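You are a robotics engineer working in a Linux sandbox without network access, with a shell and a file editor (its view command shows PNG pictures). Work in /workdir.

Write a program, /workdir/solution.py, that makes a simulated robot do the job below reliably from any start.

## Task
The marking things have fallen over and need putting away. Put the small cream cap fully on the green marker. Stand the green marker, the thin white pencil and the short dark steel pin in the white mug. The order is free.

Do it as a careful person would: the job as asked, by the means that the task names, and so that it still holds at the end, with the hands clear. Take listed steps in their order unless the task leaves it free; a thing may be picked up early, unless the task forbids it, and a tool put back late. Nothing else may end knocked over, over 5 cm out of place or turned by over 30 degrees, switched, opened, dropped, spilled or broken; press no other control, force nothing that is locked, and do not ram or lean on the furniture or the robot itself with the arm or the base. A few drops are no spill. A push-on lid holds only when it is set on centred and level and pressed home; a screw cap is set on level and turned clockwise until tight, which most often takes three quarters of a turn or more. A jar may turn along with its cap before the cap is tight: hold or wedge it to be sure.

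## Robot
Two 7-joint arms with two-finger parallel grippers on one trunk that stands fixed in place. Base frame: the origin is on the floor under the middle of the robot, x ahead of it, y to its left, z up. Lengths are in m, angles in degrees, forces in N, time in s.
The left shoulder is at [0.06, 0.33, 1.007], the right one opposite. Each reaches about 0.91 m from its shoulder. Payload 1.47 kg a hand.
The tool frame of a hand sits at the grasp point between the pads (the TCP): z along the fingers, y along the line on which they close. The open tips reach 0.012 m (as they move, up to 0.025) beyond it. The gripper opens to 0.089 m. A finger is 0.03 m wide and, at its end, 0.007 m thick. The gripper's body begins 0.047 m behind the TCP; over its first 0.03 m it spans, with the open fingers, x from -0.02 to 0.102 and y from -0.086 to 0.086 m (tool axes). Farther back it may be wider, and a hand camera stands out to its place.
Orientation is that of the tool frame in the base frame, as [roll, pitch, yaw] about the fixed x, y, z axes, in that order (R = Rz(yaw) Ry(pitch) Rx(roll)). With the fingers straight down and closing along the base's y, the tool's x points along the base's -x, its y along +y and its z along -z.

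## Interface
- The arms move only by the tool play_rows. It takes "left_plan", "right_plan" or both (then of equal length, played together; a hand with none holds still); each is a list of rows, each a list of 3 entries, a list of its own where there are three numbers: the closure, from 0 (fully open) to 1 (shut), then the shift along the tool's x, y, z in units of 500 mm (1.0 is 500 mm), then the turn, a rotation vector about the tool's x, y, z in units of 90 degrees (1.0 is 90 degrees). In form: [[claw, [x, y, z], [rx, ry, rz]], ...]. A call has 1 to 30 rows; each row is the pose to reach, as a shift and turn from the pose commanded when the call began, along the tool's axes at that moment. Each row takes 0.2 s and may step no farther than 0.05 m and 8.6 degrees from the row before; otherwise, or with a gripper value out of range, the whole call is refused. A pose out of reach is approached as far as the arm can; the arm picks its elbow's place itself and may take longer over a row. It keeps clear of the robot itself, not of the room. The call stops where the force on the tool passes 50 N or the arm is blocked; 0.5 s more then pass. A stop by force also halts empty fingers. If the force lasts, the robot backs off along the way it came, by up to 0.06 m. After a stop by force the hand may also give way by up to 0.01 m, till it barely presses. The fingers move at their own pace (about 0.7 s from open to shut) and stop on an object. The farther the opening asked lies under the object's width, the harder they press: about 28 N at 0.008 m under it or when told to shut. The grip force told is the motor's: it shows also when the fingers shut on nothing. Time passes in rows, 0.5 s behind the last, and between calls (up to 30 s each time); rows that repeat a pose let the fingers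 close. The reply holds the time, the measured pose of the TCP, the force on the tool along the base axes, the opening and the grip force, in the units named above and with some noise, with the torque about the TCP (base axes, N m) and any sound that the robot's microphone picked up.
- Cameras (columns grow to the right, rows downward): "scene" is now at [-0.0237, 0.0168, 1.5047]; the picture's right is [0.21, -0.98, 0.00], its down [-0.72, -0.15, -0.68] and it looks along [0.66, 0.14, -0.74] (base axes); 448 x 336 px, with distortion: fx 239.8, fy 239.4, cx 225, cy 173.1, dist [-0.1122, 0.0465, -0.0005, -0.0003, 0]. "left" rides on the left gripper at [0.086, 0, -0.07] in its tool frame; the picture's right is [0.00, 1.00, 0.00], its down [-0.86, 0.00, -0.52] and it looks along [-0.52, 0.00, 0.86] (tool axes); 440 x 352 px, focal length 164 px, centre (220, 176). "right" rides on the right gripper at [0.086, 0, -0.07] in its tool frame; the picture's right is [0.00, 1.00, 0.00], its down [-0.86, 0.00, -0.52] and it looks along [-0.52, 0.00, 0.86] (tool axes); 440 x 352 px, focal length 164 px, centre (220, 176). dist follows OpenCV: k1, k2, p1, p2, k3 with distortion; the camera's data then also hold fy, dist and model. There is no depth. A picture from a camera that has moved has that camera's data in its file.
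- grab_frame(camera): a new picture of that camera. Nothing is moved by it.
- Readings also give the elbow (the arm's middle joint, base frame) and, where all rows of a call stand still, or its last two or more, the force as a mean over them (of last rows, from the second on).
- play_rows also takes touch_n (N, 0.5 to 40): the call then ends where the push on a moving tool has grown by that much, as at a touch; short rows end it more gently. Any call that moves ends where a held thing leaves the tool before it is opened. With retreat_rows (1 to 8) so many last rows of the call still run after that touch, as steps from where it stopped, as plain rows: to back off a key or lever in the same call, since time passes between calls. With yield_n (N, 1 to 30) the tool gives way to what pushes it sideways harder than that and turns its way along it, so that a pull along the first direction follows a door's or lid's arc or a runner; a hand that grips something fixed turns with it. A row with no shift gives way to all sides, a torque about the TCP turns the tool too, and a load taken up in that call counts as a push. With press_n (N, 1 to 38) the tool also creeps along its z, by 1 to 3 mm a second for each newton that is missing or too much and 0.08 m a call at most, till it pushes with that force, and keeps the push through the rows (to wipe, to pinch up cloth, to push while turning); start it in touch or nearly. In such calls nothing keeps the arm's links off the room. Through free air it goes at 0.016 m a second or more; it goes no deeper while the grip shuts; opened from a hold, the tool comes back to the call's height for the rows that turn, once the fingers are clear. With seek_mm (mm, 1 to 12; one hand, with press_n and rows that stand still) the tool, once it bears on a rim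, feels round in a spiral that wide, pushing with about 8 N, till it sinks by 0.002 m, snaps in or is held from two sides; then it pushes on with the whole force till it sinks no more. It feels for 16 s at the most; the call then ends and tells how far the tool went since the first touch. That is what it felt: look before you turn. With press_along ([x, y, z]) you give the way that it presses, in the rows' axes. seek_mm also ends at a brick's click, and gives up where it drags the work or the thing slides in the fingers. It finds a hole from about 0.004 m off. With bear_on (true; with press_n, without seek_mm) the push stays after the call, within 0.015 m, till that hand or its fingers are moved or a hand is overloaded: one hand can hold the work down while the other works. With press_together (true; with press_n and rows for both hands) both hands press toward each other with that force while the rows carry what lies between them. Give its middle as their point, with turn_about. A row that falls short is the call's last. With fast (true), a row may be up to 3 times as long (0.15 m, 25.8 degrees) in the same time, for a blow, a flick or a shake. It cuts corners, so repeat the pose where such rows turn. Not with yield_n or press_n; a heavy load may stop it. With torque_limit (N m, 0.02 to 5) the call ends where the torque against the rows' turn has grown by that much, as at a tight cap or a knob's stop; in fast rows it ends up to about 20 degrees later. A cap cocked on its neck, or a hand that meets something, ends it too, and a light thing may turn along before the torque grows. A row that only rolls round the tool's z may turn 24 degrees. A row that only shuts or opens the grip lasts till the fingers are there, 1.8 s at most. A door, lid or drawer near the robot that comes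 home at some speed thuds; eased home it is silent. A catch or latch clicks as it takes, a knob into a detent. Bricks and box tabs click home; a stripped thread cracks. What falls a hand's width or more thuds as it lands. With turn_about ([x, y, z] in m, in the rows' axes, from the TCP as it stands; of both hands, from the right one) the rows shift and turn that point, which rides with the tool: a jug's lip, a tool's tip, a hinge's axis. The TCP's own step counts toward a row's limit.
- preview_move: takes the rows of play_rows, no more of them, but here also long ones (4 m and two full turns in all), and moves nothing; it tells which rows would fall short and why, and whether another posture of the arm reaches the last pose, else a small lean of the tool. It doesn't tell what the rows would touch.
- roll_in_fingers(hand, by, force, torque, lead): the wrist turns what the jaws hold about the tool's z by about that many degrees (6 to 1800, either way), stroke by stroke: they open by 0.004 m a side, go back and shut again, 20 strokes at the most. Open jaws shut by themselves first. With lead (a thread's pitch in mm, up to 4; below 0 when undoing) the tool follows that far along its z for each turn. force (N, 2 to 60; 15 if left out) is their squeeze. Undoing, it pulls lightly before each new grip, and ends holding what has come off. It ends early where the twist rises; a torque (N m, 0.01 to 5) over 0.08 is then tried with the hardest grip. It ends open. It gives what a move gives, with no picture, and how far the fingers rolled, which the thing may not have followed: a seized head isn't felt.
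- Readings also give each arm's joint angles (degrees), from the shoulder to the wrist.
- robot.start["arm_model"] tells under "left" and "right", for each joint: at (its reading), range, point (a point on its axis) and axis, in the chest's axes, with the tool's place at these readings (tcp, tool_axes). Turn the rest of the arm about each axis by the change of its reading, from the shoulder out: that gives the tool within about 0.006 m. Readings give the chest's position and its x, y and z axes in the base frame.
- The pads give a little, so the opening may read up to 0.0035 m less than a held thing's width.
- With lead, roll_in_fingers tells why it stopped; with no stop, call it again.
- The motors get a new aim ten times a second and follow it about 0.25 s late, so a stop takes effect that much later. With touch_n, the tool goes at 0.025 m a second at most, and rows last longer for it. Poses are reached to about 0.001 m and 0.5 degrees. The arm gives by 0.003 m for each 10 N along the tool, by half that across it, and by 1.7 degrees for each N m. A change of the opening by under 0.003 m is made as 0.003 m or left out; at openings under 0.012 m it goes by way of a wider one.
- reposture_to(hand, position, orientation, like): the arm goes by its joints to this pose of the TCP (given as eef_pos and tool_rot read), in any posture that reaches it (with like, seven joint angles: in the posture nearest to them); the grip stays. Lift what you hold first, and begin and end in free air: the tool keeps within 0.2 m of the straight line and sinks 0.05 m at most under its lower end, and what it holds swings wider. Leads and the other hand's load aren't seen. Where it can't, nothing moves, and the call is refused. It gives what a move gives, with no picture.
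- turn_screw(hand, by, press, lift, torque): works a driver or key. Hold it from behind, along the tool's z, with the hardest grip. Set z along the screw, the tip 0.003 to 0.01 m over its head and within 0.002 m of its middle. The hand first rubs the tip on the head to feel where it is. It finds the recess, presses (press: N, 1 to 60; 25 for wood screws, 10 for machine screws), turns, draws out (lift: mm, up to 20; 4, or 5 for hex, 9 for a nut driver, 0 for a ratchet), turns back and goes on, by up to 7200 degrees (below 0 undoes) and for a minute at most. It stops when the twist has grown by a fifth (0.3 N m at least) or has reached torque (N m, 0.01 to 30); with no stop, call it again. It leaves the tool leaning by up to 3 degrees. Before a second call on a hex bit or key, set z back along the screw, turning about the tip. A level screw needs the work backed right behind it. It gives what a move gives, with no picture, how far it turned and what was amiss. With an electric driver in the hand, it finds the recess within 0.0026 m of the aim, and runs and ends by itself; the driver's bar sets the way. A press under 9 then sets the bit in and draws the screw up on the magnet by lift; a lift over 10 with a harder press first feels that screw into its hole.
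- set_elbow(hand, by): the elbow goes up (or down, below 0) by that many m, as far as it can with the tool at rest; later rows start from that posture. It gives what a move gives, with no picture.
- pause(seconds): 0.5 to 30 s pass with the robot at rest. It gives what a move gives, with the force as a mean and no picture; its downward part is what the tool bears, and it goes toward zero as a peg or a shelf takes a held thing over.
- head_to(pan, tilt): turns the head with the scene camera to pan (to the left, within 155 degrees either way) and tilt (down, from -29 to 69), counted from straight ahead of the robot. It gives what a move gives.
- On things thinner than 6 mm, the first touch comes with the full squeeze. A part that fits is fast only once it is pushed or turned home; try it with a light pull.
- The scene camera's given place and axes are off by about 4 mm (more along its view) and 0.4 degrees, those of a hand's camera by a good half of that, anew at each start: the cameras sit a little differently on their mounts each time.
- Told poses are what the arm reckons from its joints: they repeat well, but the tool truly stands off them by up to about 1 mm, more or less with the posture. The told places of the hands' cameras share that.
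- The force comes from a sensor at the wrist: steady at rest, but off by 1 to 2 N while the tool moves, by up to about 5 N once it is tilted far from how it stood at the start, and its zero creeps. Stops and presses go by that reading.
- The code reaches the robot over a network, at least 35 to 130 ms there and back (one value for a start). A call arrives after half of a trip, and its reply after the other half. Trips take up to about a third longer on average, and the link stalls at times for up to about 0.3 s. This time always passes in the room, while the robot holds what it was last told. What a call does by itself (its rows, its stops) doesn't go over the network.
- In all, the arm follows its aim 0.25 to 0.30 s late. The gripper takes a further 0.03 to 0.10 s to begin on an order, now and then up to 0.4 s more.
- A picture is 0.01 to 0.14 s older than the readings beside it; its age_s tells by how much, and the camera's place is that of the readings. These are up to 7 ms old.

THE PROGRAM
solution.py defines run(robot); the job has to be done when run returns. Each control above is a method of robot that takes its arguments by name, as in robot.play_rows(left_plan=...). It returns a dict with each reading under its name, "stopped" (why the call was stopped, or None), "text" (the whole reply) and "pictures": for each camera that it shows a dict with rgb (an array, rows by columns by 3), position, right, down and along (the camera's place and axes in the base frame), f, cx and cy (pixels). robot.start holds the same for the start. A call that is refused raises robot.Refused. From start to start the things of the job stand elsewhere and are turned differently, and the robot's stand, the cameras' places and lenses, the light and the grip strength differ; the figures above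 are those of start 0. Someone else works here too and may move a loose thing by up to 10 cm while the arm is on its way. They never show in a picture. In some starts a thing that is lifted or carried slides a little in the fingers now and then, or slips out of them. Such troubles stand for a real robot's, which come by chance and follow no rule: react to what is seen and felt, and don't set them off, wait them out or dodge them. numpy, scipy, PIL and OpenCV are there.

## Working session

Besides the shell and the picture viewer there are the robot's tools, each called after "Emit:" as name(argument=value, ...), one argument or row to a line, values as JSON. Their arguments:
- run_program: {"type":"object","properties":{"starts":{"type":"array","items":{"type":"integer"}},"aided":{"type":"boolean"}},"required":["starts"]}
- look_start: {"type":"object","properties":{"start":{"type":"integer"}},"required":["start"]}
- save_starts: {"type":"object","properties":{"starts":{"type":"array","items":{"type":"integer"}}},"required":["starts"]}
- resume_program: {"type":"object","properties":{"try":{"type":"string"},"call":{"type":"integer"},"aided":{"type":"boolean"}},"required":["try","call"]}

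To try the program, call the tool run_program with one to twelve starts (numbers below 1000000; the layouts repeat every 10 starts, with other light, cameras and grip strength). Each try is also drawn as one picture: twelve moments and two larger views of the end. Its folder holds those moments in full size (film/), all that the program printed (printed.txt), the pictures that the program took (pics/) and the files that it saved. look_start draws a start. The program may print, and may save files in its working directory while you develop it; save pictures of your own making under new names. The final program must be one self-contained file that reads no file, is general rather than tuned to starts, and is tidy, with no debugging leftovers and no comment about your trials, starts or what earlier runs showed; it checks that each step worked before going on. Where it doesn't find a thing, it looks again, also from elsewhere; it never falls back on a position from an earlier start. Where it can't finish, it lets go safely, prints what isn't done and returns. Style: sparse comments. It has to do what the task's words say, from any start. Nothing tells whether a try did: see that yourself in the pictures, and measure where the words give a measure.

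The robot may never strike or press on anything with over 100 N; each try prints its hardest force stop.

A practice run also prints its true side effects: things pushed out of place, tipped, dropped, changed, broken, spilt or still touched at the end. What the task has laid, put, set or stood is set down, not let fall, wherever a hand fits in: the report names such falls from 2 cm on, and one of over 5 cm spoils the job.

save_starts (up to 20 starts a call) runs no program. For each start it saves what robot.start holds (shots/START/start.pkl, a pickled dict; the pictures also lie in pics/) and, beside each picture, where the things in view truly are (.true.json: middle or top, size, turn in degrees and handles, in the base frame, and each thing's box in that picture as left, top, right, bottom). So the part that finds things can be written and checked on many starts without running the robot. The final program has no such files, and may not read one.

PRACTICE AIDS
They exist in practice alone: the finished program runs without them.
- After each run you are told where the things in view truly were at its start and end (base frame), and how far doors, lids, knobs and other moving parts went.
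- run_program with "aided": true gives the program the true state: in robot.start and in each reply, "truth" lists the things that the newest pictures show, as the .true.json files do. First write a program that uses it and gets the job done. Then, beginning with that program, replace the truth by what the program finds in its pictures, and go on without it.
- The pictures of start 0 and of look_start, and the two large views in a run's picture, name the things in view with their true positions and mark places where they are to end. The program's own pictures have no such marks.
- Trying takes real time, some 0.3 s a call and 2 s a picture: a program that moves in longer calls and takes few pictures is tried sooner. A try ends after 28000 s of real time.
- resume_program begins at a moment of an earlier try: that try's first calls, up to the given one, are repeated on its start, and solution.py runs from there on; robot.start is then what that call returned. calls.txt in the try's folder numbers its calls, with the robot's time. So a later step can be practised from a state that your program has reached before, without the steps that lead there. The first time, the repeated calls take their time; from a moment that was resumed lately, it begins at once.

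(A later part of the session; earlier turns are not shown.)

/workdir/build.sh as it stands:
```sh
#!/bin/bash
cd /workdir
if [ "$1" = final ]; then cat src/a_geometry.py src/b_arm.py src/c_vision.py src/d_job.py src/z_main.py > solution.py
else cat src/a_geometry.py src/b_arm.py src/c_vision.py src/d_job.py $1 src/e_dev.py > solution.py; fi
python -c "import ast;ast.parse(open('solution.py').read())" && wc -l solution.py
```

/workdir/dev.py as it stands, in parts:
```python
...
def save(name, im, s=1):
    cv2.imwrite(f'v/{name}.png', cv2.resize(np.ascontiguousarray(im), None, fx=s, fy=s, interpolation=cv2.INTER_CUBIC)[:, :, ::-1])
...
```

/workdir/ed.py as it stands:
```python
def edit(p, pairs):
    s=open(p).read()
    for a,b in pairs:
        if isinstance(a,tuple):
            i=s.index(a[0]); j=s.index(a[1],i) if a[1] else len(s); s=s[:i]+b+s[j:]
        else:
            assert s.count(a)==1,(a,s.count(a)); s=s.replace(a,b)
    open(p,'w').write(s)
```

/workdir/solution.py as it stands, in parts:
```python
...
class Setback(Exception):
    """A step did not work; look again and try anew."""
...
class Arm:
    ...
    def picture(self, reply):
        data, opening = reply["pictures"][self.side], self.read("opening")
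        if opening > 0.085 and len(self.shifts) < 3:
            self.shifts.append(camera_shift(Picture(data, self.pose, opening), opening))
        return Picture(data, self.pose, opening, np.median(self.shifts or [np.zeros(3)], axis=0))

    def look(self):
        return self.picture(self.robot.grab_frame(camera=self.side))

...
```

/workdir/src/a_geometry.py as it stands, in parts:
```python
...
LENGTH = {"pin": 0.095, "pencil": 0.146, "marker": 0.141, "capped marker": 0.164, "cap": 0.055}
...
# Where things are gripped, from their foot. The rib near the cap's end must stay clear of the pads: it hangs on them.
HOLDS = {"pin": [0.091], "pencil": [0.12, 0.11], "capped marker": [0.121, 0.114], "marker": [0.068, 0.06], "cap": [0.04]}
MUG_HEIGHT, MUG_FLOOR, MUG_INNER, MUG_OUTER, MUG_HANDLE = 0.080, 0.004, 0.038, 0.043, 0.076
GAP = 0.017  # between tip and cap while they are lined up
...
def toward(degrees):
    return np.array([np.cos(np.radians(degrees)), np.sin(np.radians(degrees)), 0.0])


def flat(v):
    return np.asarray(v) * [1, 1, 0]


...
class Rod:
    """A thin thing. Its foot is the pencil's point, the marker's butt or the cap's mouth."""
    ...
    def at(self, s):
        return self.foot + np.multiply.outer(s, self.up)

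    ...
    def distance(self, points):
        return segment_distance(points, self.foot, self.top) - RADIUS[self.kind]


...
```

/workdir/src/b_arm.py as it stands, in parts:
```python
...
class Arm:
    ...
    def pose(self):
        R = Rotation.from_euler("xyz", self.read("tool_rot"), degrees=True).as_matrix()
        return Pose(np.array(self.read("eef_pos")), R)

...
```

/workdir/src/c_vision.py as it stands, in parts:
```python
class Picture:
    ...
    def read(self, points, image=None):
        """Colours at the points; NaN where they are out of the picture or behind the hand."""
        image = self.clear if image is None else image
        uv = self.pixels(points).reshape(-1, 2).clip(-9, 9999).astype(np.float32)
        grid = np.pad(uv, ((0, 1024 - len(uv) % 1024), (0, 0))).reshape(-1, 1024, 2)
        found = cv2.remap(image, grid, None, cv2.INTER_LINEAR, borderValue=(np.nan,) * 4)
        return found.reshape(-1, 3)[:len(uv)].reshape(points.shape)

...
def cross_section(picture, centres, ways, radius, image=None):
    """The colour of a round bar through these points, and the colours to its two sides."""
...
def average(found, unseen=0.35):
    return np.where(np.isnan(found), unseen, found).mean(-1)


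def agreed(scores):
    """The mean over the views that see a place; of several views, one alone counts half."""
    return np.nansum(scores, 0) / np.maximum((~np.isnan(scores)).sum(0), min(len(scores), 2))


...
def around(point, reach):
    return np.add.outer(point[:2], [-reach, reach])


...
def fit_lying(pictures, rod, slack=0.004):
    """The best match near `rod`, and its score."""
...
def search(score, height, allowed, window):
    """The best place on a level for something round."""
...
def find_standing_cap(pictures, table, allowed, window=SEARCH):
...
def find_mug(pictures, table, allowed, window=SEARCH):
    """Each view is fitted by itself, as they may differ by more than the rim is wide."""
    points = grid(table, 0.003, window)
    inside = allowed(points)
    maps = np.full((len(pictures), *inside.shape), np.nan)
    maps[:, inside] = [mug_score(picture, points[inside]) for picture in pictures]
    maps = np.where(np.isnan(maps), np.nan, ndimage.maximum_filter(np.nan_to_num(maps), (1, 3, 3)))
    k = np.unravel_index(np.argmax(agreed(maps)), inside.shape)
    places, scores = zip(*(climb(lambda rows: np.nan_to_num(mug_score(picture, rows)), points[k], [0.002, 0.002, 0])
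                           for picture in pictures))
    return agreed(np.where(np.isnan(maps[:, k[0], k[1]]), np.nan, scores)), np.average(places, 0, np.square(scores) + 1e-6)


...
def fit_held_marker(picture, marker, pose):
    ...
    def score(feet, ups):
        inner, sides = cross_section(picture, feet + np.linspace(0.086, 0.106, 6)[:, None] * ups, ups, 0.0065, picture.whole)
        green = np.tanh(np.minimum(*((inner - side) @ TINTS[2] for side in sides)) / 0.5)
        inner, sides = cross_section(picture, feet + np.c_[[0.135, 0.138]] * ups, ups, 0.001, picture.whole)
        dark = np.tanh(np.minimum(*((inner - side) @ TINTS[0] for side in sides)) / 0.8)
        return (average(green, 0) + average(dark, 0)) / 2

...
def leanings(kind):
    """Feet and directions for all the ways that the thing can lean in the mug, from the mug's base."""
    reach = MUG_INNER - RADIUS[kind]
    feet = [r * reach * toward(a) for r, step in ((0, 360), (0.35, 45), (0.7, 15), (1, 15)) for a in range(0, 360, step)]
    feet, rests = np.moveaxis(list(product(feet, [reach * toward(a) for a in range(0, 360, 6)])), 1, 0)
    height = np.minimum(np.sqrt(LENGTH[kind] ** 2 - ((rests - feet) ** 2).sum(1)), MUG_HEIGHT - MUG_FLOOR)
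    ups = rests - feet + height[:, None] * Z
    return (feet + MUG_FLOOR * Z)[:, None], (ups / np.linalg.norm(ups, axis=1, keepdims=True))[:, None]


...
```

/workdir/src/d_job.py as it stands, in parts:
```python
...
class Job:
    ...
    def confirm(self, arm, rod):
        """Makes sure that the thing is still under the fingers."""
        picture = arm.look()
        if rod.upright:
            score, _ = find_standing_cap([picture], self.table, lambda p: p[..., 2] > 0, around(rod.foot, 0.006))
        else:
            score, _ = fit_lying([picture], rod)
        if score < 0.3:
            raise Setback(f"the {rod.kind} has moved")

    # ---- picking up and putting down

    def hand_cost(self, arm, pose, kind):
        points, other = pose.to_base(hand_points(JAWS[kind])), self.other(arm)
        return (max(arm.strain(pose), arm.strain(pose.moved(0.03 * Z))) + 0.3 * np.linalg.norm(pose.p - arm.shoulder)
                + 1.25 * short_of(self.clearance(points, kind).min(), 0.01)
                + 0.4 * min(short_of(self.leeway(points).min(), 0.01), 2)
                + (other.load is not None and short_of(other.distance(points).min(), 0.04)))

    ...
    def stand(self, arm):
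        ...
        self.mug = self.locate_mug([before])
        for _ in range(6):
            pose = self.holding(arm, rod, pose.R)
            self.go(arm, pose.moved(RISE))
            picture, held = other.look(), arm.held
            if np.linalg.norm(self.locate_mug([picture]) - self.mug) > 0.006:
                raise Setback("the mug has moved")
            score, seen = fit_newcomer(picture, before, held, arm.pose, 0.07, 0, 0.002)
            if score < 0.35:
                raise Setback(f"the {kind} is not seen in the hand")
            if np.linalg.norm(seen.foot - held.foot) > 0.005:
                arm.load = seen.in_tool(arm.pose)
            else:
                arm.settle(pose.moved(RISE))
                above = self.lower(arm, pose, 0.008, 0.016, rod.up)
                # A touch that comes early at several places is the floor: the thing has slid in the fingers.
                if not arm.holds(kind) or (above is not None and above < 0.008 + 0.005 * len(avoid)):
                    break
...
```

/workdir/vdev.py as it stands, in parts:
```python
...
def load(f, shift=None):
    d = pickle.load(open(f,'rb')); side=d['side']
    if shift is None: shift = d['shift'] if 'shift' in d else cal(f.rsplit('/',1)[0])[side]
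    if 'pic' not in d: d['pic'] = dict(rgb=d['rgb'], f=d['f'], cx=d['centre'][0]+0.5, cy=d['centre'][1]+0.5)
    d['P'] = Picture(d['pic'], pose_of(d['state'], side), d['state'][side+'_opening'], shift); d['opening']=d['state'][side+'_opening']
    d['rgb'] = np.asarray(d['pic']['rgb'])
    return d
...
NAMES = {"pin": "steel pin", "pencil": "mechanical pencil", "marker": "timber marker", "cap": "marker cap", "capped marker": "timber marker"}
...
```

```bash
cd /workdir; cat > /tmp/cf.py <<'E'
import sys,time
sys.path.insert(0,'/workdir')
from vdev import *
for f in sorted(glob.glob('runs/041_*/p*_confirm.pkl')+glob.glob('runs/037_*/p*_confirm.pkl')):
    d=load(f); P=d['P']
    rods={k:Rod(k,*v) for k,v in d['rods'].items()}
    kind=min(rods,key=lambda k: rods[k].distance(flat(P.pose.p)+0.875*Z))
    rod=rods[kind]
    if rod.upright: continue
    t=time.time()
    a,r=fit_lying([P],rod); b,r2=fit_lying([P],rod,0.1)
    T=d['truth'].get(NAMES[kind])
    mid = rod.at(LENGTH['marker']/2) if kind=='capped marker' else rod.middle
    err=np.linalg.norm(flat(mid-T['centre']))*1000
    print(f[5:], kind, f'h {P.pose.p[2]-0.87:.3f} near {a:.2f} wide {b:.2f} shift {(r2.middle-rod.middle)@rod.up*1000:.0f} trueerr {err:.0f}  t {time.time()-t:.2f}', '***' if abs((r2.middle-rod.middle)@rod.up)>0.008 or err>6 else '')
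E
python /tmp/cf.py > /tmp/cf.txt; wc -l /tmp/cf.txt; grep '\*\*\*' /tmp/cf.txt; head -5 /tmp/cf.txt
```

```text
226 /tmp/cf.txt
037_start83/p022_confirm.pkl pin h 0.026 near 0.70 wide 0.70 shift 25 trueerr 2  t 0.04 ***
037_start85/p017_confirm.pkl pin h 0.056 near 0.16 wide 0.26 shift 107 trueerr 66  t 0.04 ***
037_start85/p026_confirm.pkl pin h 0.026 near 0.52 wide 0.58 shift 42 trueerr 1  t 0.04 ***
037_start86/p008_confirm.pkl marker h 0.049 near 0.66 wide 0.66 shift -10 trueerr 2  t 0.04 ***
037_start86/p018_confirm.pkl pin h 0.026 near 0.62 wide 0.69 shift 25 trueerr 0  t 0.04 ***
037_start89/p021_confirm.pkl pin h 0.026 near 0.67 wide 0.70 shift 22 trueerr 1  t 0.04 ***
037_start89/p027_confirm.pkl pencil h 0.056 near 0.13 wide 0.24 shift -103 trueerr 91  t 0.05 ***
037_start90/p025_confirm.pkl pin h 0.056 near 0.18 wide 0.28 shift 108 trueerr 99  t 0.04 ***
037_start91/p020_confirm.pkl pin h 0.026 near 0.87 wide 0.87 shift -12 trueerr 1  t 0.04 ***
037_start93/p038_confirm.pkl pin h 0.026 near 0.64 wide 0.67 shift 18 trueerr 1  t 0.04 ***
041_start200/p018_confirm.pkl pin h 0.026 near 0.58 wide 0.62 shift 26 trueerr 0  t 0.04 ***
041_start203/p020_confirm.pkl marker h 0.057 near 0.00 wide 0.17 shift 107 trueerr 80  t 0.04 ***
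041_start203/p043_confirm.pkl pin h 0.027 near 0.73 wide 0.69 shift 17 trueerr 2  t 0.04 ***
041_start203/p052_confirm.pkl pin h 0.026 near 0.70 wide 0.71 shift -20 trueerr 1  t 0.04 ***
041_start204/p029_confirm.pkl pin h 0.027 near 0.52 wide 0.55 shift 53 trueerr 2  t 0.04 ***
041_start204/p035_confirm.pkl pencil h 0.057 near 0.10 wide 0.34 shift -107 trueerr 75  t 0.06 ***
041_start205/p018_confirm.pkl pin h 0.026 near 0.71 wide 0.70 shift 28 trueerr 1  t 0.04 ***
041_start205/p024_confirm.pkl pencil h 0.056 near 0.02 wide 0.17 shift -105 trueerr 69  t 0.06 ***
041_start206/p019_confirm.pkl pin h 0.057 near 0.01 wide 0.26 shift 108 trueerr 87  t 0.04 ***
041_start206/p028_confirm.pkl pin h 0.026 near 0.86 wide 0.86 shift -14 trueerr 1  t 0.04 ***
041_start207/p026_confirm.pkl pin h 0.057 near 0.05 wide 0.32 shift 108 trueerr 87  t 0.04 ***
041_start207/p035_confirm.pkl pin h 0.027 near 0.59 wide 0.59 shift 22 trueerr 2  t 0.04 ***
041_start208/p019_confirm.pkl pin h 0.056 near 0.19 wide 0.35 shift -106 trueerr 96  t 0.04 ***
041_start208/p028_confirm.pkl pin h 0.027 near 0.81 wide 0.82 shift 10 trueerr 3  t 0.04 ***
041_start209/p022_confirm.pkl pin h 0.027 near 0.71 wide 0.69 shift 17 trueerr 1  t 0.04 ***
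041_start210/p025_confirm.pkl pin h 0.027 near 0.81 wide 0.81 shift 9 trueerr 1  t 0.04 ***
041_start210/p031_confirm.pkl pencil h 0.056 near 0.09 wide 0.17 shift -100 trueerr 62  t 0.06 ***
041_start211/p025_confirm.pkl pin h 0.056 near 0.44 wide 0.91 shift 56 trueerr 57  t 0.04 ***
041_start211/p026_confirm.pkl pin h 0.026 near 0.48 wide 0.75 shift 55 trueerr 57  t 0.04 ***
041_start211/p037_confirm.pkl pin h 0.026 near 0.58 wide 0.61 shift 33 trueerr 1  t 0.04 ***
037_start82/p008_confirm.pkl marker h 0.052 near 0.74 wide 0.74 shift -3 trueerr 1  t 0.05 
037_start82/p009_confirm.pkl marker h 0.026 near 0.78 wide 0.78 shift -0 trueerr 1  t 0.04 
037_start82/p023_confirm.pkl pin h 0.056 near 0.98 wide 0.98 shift -1 trueerr 1  t 0.04 
037_start82/p024_confirm.pkl pin h 0.026 near 0.88 wide 0.88 shift -6 trueerr 1  t 0.04 
037_start82/p030_confirm.pkl pencil h 0.055 near 0.86 wide 0.86 shift 2 trueerr 2  t 0.05 
```

```bash
cd /workdir; python - <<'E'
import re
v=[]
for l in open('/tmp/cf.txt'):
    m=re.search(r'near (\S+) wide (\S+) shift (\S+) trueerr (\S+)',l); a,b,s,e=map(float,m.groups())
    if e<7: v.append((round(b-a,2),l.strip()))
for x in sorted(v)[-6:]: print(x)
E
for k in pin pencil "capped marker"; do echo "$k: $(grep -h "fit_newcomer stand $k " runs/03[4-9]_*/log.txt runs/04*_*/log.txt | sed -E "s/.*stand $k ([-0-9.]+).*/\1/" | sort -n | head -24 | tr '\n' ' ') n=$(grep -h "fit_newcomer stand $k " runs/03[4-9]_*/log.txt runs/04*_*/log.txt | wc -l)"; done
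```

```text
(0.03, '037_start93/p038_confirm.pkl pin h 0.026 near 0.64 wide 0.67 shift 18 trueerr 1  t 0.04 ***')
(0.03, '041_start204/p029_confirm.pkl pin h 0.027 near 0.52 wide 0.55 shift 53 trueerr 2  t 0.04 ***')
(0.03, '041_start211/p037_confirm.pkl pin h 0.026 near 0.58 wide 0.61 shift 33 trueerr 1  t 0.04 ***')
(0.04, '041_start200/p018_confirm.pkl pin h 0.026 near 0.58 wide 0.62 shift 26 trueerr 0  t 0.04 ***')
(0.06, '037_start85/p026_confirm.pkl pin h 0.026 near 0.52 wide 0.58 shift 42 trueerr 1  t 0.04 ***')
(0.07, '037_start86/p018_confirm.pkl pin h 0.026 near 0.62 wide 0.69 shift 25 trueerr 0  t 0.04 ***')
pin: 0.35 0.68 0.70 0.71 0.72 0.73 0.73 0.74 0.75 0.75 0.78 0.78 0.78 0.78 0.79 0.79 0.80 0.80 0.80 0.80 0.81 0.81 0.82 0.82  n=123
pencil: 0.43 0.51 0.52 0.52 0.52 0.53 0.54 0.54 0.55 0.57 0.57 0.58 0.58 0.59 0.60 0.61 0.63 0.63 0.63 0.64 0.65 0.65 0.65 0.66  n=222
capped marker: 0.76 0.80 0.85 0.85 0.86 0.86 0.87 0.87 0.87 0.87 0.87 0.87 0.88 0.88 0.88 0.88 0.89 0.89 0.89 0.89 0.90 0.90 0.91 0.91  n=55
```

```bash
cd /workdir; python - <<'E'
from ed import edit
edit('src/d_job.py', [
(('        picture = arm.look()\n        if rod.upright:', '    # ---- picking up'),
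'''        pictures, needed = [arm.look()], 0.3
        if rod.upright:
            score, _ = find_standing_cap(pictures, self.table, lambda p: p[..., 2] > 0, around(rod.foot, 0.006))
        else:
            score, _ = fit_lying(pictures, rod)
            needed = max(needed, fit_lying(pictures, rod, 0.1)[0] - 0.18)  # it may have been pushed lengthwise
        if score < needed:
            raise Setback(f"the {rod.kind} has moved")

'''),
('            if score < 0.35:\n                raise Setback(f"the {kind} is not seen in the hand")',
 '            if score < (0.35 if kind == "pencil" else 0.5):\n                raise Setback(f"the {kind} is not seen in the hand")'),
])
edit('src/c_vision.py', [
('''    return agreed(np.where(np.isnan(maps[:, k[0], k[1]]), np.nan, scores)), np.average(places, 0, np.square(scores) + 1e-6)
''','''    place = np.average(places, 0, np.square(scores) + 1e-6)
    return agreed(np.where(np.isnan(maps[:, k[0], k[1]]), np.nan, scores)), place
'''),
])
E
./build.sh final; awk 'length>120{print FILENAME": "FNR": "length}' solution.py; python -m pyflakes solution.py 2>&1 | head; tail -12 solution.py
```

```text
1402 solution.py
solution.py: 27: 121
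solution.py: 686: 125
solution.py: 698: 121
python3.13: No module named pyflakes
                    arm.slide(0.1 * Z)
                self.make_way(arm)
        for step in self.undone():
            print("Not done:", "the cap is not on the marker" if step == "cap" else f"the {step} is not in the mug")


def run(robot):
    job = Job(robot)
    try:
        job.work()
    finally:
        job.finish()
```

```bash
cd /workdir; python - <<'E'
from ed import edit
edit('src/a_geometry.py', [
('''HOLDS = {"pin": [0.091], "pencil": [0.12, 0.11], "capped marker": [0.121, 0.114], "marker": [0.068, 0.06], "cap": [0.04]}''',
'''HOLDS = {"pin": [0.091], "pencil": [0.12, 0.11], "capped marker": [0.121, 0.114], "marker": [0.068, 0.06],
         "cap": [0.04]}'''),
])
edit('src/c_vision.py', [
('''        inner, sides = cross_section(picture, feet + np.linspace(0.086, 0.106, 6)[:, None] * ups, ups, 0.0065, picture.whole)
''','''        barrel = feet + np.linspace(0.086, 0.106, 6)[:, None] * ups
        inner, sides = cross_section(picture, barrel, ups, 0.0065, picture.whole)
'''),
('''    feet = [r * reach * toward(a) for r, step in ((0, 360), (0.35, 45), (0.7, 15), (1, 15)) for a in range(0, 360, step)]
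''','''    rings = (0, 360), (0.35, 45), (0.7, 15), (1, 15)
    feet = [r * reach * toward(a) for r, step in rings for a in range(0, 360, step)]
'''),
])
E
./build.sh final; awk 'length>120{print FILENAME": "FNR": "length}' solution.py; python - <<'E'
import ast,re
s=open('/workdir/solution.py').read(); t=ast.parse(s)
names=set()
for n in ast.walk(t):
    if isinstance(n,(ast.FunctionDef,ast.ClassDef)): names.add(n.name)
    if isinstance(n,ast.Name) and isinstance(n.ctx,ast.Store): names.add(n.id)
    if isinstance(n,ast.Attribute) and isinstance(n.ctx,ast.Store): names.add(n.attr)
    if isinstance(n,ast.alias): names.add(n.asname or n.name)
print([n for n in sorted(names) if len(re.findall(r'\b'+re.escape(n)+r'\b',s))<2])
E
grep -n -B1 -A0 -P '^$' solution.py | head -0; python - <<'E'
import re
s=open('/workdir/solution.py').read()
print([s[:m.start()].count('\n')+1 for m in re.finditer(r'\n\n\n\n',s)])
E
```

```text
1405 solution.py
['run']
[337]
```

```bash
cd /workdir; python - <<'E'
s=open('src/b_arm.py').read().rstrip('\n')+'\n'; open('src/b_arm.py','w').write(s)
E
./build.sh final; sed -n 332,342p solution.py
```

```text
1403 solution.py
        if opening > 0:
            self.load = None
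        self.send([(np.zeros(3), np.zeros(3))] * 3)

    def holds(self, kind):
        return abs(self.read("opening") - 2 * RADIUS[kind]) < 0.0035


class Picture:
    """A hand camera's picture, read in log colours at points of the room."""
```

Emit:
run_program(
  starts=[1000,1001,1002,1003,1004,1005,1006,1007,1008,1009],
)

```text
start 1000: the program ran to its end; ended at 289 s after 183 calls; force stops 0; side effects: none; picture: runs/042_start1000/film.png
truly, at the start (base frame, m): timber marker middle [0.521, 0.159, 0.876], turned -90.0 degrees; water mug middle [0.679, -0.086, 0.91], turned -147.0 degrees; mechanical pencil middle [0.493, 0.039, 0.874], turned -90.0 degrees; steel pin middle [0.498, -0.06, 0.875], turned -90.0 degrees; marker cap middle [0.53, -0.131, 0.897], turned -90.0 degrees
truly, at the end (base frame, m): timber marker middle [0.672, -0.052, 0.945], turned -11.0 degrees; water mug middle [0.679, -0.083, 0.91], turned -148.0 degrees; mechanical pencil middle [0.702, -0.044, 0.946], turned -36.0 degrees; steel pin middle [0.699, -0.099, 0.921], turned 41.0 degrees; pale end board middle [0.683, 0.385, 0.879], turned -128.0 degrees; marker cap middle [0.667, -0.047, 1.01], turned -24.0 degrees

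start 1001: the program ran to its end; ended at 295 s after 175 calls; force stops 0; side effects: none; picture: runs/042_start1001/film.png
truly, at the start (base frame, m): timber marker middle [0.571, 0.209, 0.876], turned -90.0 degrees; water mug middle [0.734, -0.041, 0.91], turned -142.0 degrees; mechanical pencil middle [0.543, 0.089, 0.874], turned -90.0 degrees; steel pin middle [0.547, -0.01, 0.875], turned -90.0 degrees; marker cap middle [0.58, -0.081, 0.897], turned -90.0 degrees
truly, at the end (base frame, m): timber marker middle [0.774, -0.045, 0.945], turned -137.0 degrees; water mug middle [0.733, -0.046, 0.91], turned -141.0 degrees; mechanical pencil middle [0.735, -0.068, 0.946], turned -157.0 degrees; steel pin middle [0.755, -0.058, 0.921], turned 49.0 degrees; pale end board middle [0.733, 0.435, 0.879], turned -128.0 degrees

start 1002: the program ran to its end; ended at 327 s after 190 calls; force stops 0; side effects: none; picture: runs/042_start1002/film.png
truly, at the start (base frame, m): timber marker middle [0.521, 0.109, 0.876], turned -90.0 degrees; water mug middle [0.691, 0.088, 0.91], turned 169.0 degrees; mechanical pencil middle [0.493, -0.011, 0.874], turned -90.0 degrees; steel pin middle [0.497, -0.11, 0.875], turned -90.0 degrees; marker cap middle [0.53, -0.181, 0.897], turned -90.0 degrees
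truly, at the end (base frame, m): timber marker middle [0.735, 0.074, 0.945], turned -128.0 degrees; water mug middle [0.691, 0.085, 0.91], turned 169.0 degrees; mechanical pencil middle [0.684, 0.074, 0.931], turned -100.0 degrees; steel pin middle [0.717, 0.06, 0.921], turned -55.0 degrees; pale end board middle [0.683, 0.335, 0.879], turned -128.0 degrees; marker cap middle [0.742, 0.072, 1.01], turned -140.0 degrees
the pin has moved; looking again

start 1003: the program ran to its end; ended at 384 s after 227 calls; force stops 0; side effects: none; picture: runs/042_start1003/film.png
truly, at the start (base frame, m): timber marker middle [0.571, 0.209, 0.876], turned -90.0 degrees; water mug middle [0.723, 0.044, 0.91], turned 83.0 degrees; mechanical pencil middle [0.543, 0.089, 0.874], turned -90.0 degrees; steel pin middle [0.548, -0.01, 0.875], turned -90.0 degrees; marker cap middle [0.58, -0.081, 0.897], turned -90.0 degrees
truly, at the end (base frame, m): timber marker middle [0.714, -0.003, 0.945], turned -137.0 degrees; water mug middle [0.724, 0.041, 0.91], turned 83.0 degrees; mechanical pencil middle [0.754, 0.019, 0.947], turned -144.0 degrees; steel pin middle [0.735, 0.007, 0.921], turned 43.0 degrees; pale end board middle [0.733, 0.435, 0.879], turned -128.0 degrees
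the pencil has moved; looking again

start 1004: the program ran to its end; ended at 318 s after 187 calls; force stops 0; side effects: none; picture: runs/042_start1004/film.png
truly, at the start (base frame, m): timber marker middle [0.521, 0.159, 0.876], turned -90.0 degrees; water mug middle [0.687, -0.006, 0.91], turned -157.0 degrees; mechanical pencil middle [0.493, 0.039, 0.874], turned -90.0 degrees; steel pin middle [0.498, -0.06, 0.875], turned -90.0 degrees; marker cap middle [0.53, -0.131, 0.897], turned -90.0 degrees
truly, at the end (base frame, m): timber marker middle [0.684, -0.032, 0.945], turned -140.0 degrees; water mug middle [0.686, -0.012, 0.91], turned -155.0 degrees; mechanical pencil middle [0.707, -0.039, 0.946], turned -145.0 degrees; steel pin middle [0.711, 0.016, 0.921], turned -46.0 degrees; pale end board middle [0.683, 0.385, 0.879], turned -128.0 degrees; marker cap middle [0.678, -0.038, 1.01], turned -155.0 degrees

start 1005: the program ran to its end; ended at 350 s after 218 calls; force stops 0; side effects: none; picture: runs/042_start1005/film.png
truly, at the start (base frame, m): timber marker middle [0.471, 0.209, 0.876], turned -90.0 degrees; water mug middle [0.587, -0.067, 0.91], turned -50.0 degrees; mechanical pencil middle [0.443, 0.089, 0.874], turned -90.0 degrees; steel pin middle [0.448, -0.01, 0.875], turned -90.0 degrees; marker cap middle [0.48, -0.081, 0.897], turned -90.0 degrees
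truly, at the end (base frame, m): timber marker middle [0.642, 0.03, 0.936], turned -180.0 degrees; water mug middle [0.633, 0.003, 0.91], turned -50.0 degrees; mechanical pencil middle [0.631, -0.019, 0.946], turned -147.0 degrees; steel pin middle [0.63, 0.038, 0.921], turned 169.0 degrees; pale end board middle [0.633, 0.435, 0.879], turned -128.0 degrees; marker cap middle [0.644, 0.066, 0.99], turned -122.0 degrees
the mug is not where it was; looking again

start 1006: the program ran to its end; ended at 291 s after 183 calls; force stops 0; side effects: none; picture: runs/042_start1006/film.png
truly, at the start (base frame, m): timber marker middle [0.521, 0.159, 0.876], turned -90.0 degrees; water mug middle [0.659, -0.048, 0.91], turned 91.0 degrees; mechanical pencil middle [0.493, 0.039, 0.874], turned -90.0 degrees; steel pin middle [0.498, -0.06, 0.875], turned -90.0 degrees; marker cap middle [0.53, -0.131, 0.897], turned -90.0 degrees
truly, at the end (base frame, m): timber marker middle [0.629, -0.068, 0.945], turned -118.0 degrees; water mug middle [0.659, -0.046, 0.91], turned 90.0 degrees; mechanical pencil middle [0.667, -0.029, 0.946], turned -35.0 degrees; steel pin middle [0.669, -0.082, 0.921], turned 40.0 degrees; pale end board middle [0.683, 0.385, 0.879], turned -128.0 degrees; marker cap middle [0.62, -0.069, 1.009], turned -119.0 degrees

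start 1007: the program ran to its end; ended at 324 s after 196 calls; force stops 0; side effects: none; picture: runs/042_start1007/film.png
truly, at the start (base frame, m): timber marker middle [0.571, 0.159, 0.876], turned -90.0 degrees; water mug middle [0.741, 0.015, 0.91], turned 37.0 degrees; mechanical pencil middle [0.543, 0.039, 0.874], turned -90.0 degrees; steel pin middle [0.548, -0.06, 0.875], turned -90.0 degrees
truly, at the end (base frame, m): timber marker middle [0.753, -0.015, 0.945], turned -134.0 degrees; water mug middle [0.741, 0.014, 0.91], turned 37.0 degrees; mechanical pencil middle [0.727, -0.01, 0.928], turned -178.0 degrees; steel pin middle [0.741, 0.027, 0.921], turned -41.0 degrees; pale end board middle [0.733, 0.385, 0.879], turned -128.0 degrees

start 1008: the program ran to its end; ended at 313 s after 190 calls; force stops 0; side effects: none; picture: runs/042_start1008/film.png
truly, at the start (base frame, m): timber marker middle [0.521, 0.159, 0.876], turned -90.0 degrees; water mug middle [0.684, -0.114, 0.91], turned 117.0 degrees; mechanical pencil middle [0.493, 0.039, 0.874], turned -90.0 degrees; steel pin middle [0.497, -0.06, 0.875], turned -90.0 degrees; marker cap middle [0.53, -0.131, 0.897], turned -90.0 degrees
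truly, at the end (base frame, m): timber marker middle [0.72, -0.124, 0.945], turned -30.0 degrees; water mug middle [0.683, -0.11, 0.91], turned 116.0 degrees; mechanical pencil middle [0.681, -0.092, 0.947], turned -34.0 degrees; steel pin middle [0.708, -0.108, 0.921], turned -57.0 degrees; pale end board middle [0.683, 0.385, 0.879], turned -128.0 degrees; marker cap middle [0.728, -0.126, 1.01], turned -42.0 degrees

start 1009: the program ran to its end; ended at 278 s after 168 calls; force stops 0; side effects: none; picture: runs/042_start1009/film.png
truly, at the start (base frame, m): timber marker middle [0.521, 0.109, 0.876], turned -90.0 degrees; water mug middle [0.641, -0.198, 0.91], turned -14.0 degrees; mechanical pencil middle [0.493, -0.011, 0.874], turned -90.0 degrees; steel pin middle [0.497, -0.11, 0.875], turned -90.0 degrees; marker cap middle [0.53, -0.181, 0.897], turned -90.0 degrees
truly, at the end (base frame, m): timber marker middle [0.615, -0.16, 0.945], turned -28.0 degrees; water mug middle [0.641, -0.194, 0.91], turned -17.0 degrees; mechanical pencil middle [0.65, -0.165, 0.946], turned -48.0 degrees; steel pin middle [0.632, -0.212, 0.921], turned 29.0 degrees; marker cap middle [0.611, -0.153, 1.01], turned 48.0 degrees; pale end board middle [0.683, 0.335, 0.879], turned -128.0 degrees
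```

View /workdir/runs/042_start1001/film.png

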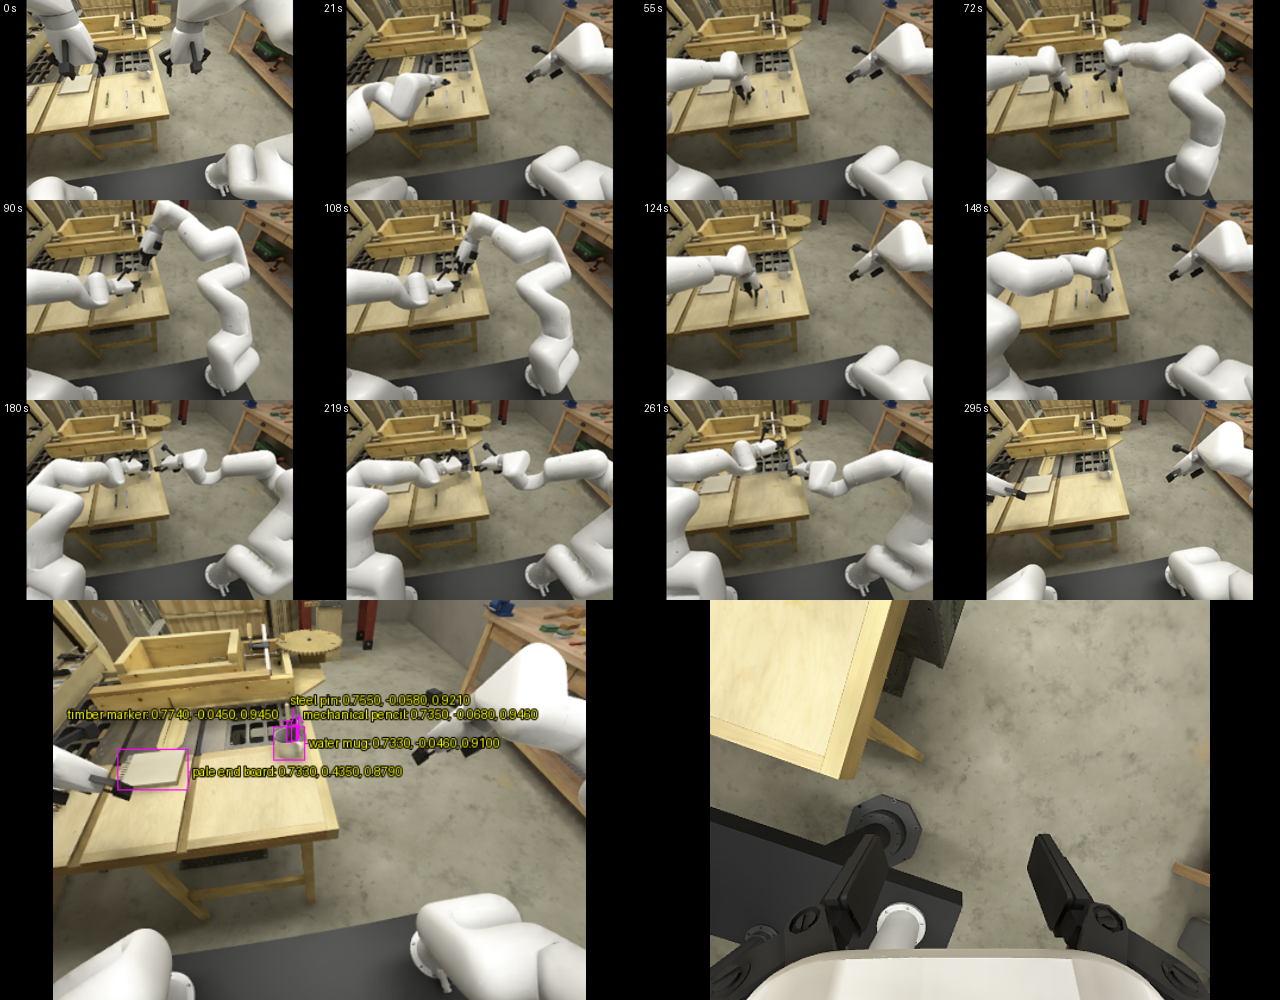

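```bash
cd /workdir; ls runs/042_start1001 runs/042_start1001/film; ls runs/042_start1001/pics | tail -12; cat runs/042_start100*/printed.txt
```

```text
runs/042_start1001:
calls.txt
film
film.png
pics
printed.txt
solution.py

runs/042_start1001/film:
00_0s.png
01_21s.png
02_55s.png
03_72s.png
04_90s.png
05_108s.png
06_124s.png
07_148s.png
08_180s.png
09_219s.png
10_261s.png
11_295s.png
183_right.json
183_right.png
195_right.json
195_right.png
196_left.json
196_left.png
200_right.json
200_right.png
203_right.json
203_right.png
205_right.json
205_right.png
the pin has moved; looking again
the pencil has moved; looking again
the mug is not where it was; looking again
```

```bash
cd /workdir; cat > endpics.py <<'E'
import sys, glob, json, re, numpy as np, cv2
from PIL import Image, ImageDraw
mugs = eval(sys.argv[2])
rows=[]
for run in sorted(glob.glob(f'runs/{sys.argv[1]}_start*')):
    n=int(run.split('start')[1])
    if n not in mugs: continue
    fs=sorted(glob.glob(run+'/pics/*.png'), key=lambda f:int(f.split('/')[-1].split('_')[0]))
    fs=[f for f in fs if 'scene' not in f][-3:]
    tiles=[]
    for f in fs:
        j=json.load(open(f[:-4]+'.json')); im=np.array(Image.open(f).convert('RGB'))
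        d=np.array([*mugs[n],0.96])-j['position']; z=d@j['along']
        u,v=int(j['cx']+j['f']*(d@j['right'])/z),int(j['cy']+j['f']*(d@j['down'])/z)
        r=55; im=np.pad(im,((300,300),(300,300),(0,0)))[v+300-r:v+300+r,u+300-r:u+300+r]
        tiles.append(cv2.resize(im,(260,260),interpolation=cv2.INTER_CUBIC))
    t=Image.fromarray(np.hstack(tiles)); ImageDraw.Draw(t).text((3,3),str(n),fill=(255,0,0)); rows.append(np.array(t))
if len(rows)%2: rows.append(rows[0]*0)
Image.fromarray(np.vstack([np.hstack(rows[i:i+2]) for i in range(0,len(rows),2)])).save('v/ends.png')
E
python endpics.py 042 "{1000:(.69,-.075),1001:(.745,-.04),1002:(.705,.08),1003:(.722,.025),1004:(.70,-.005),1005:(.625,.015),1006:(.659,-.06),1007:(.73,.005),1008:(.69,-.124),1009:(.625,-.19)}"
```

```text
(no output)
```

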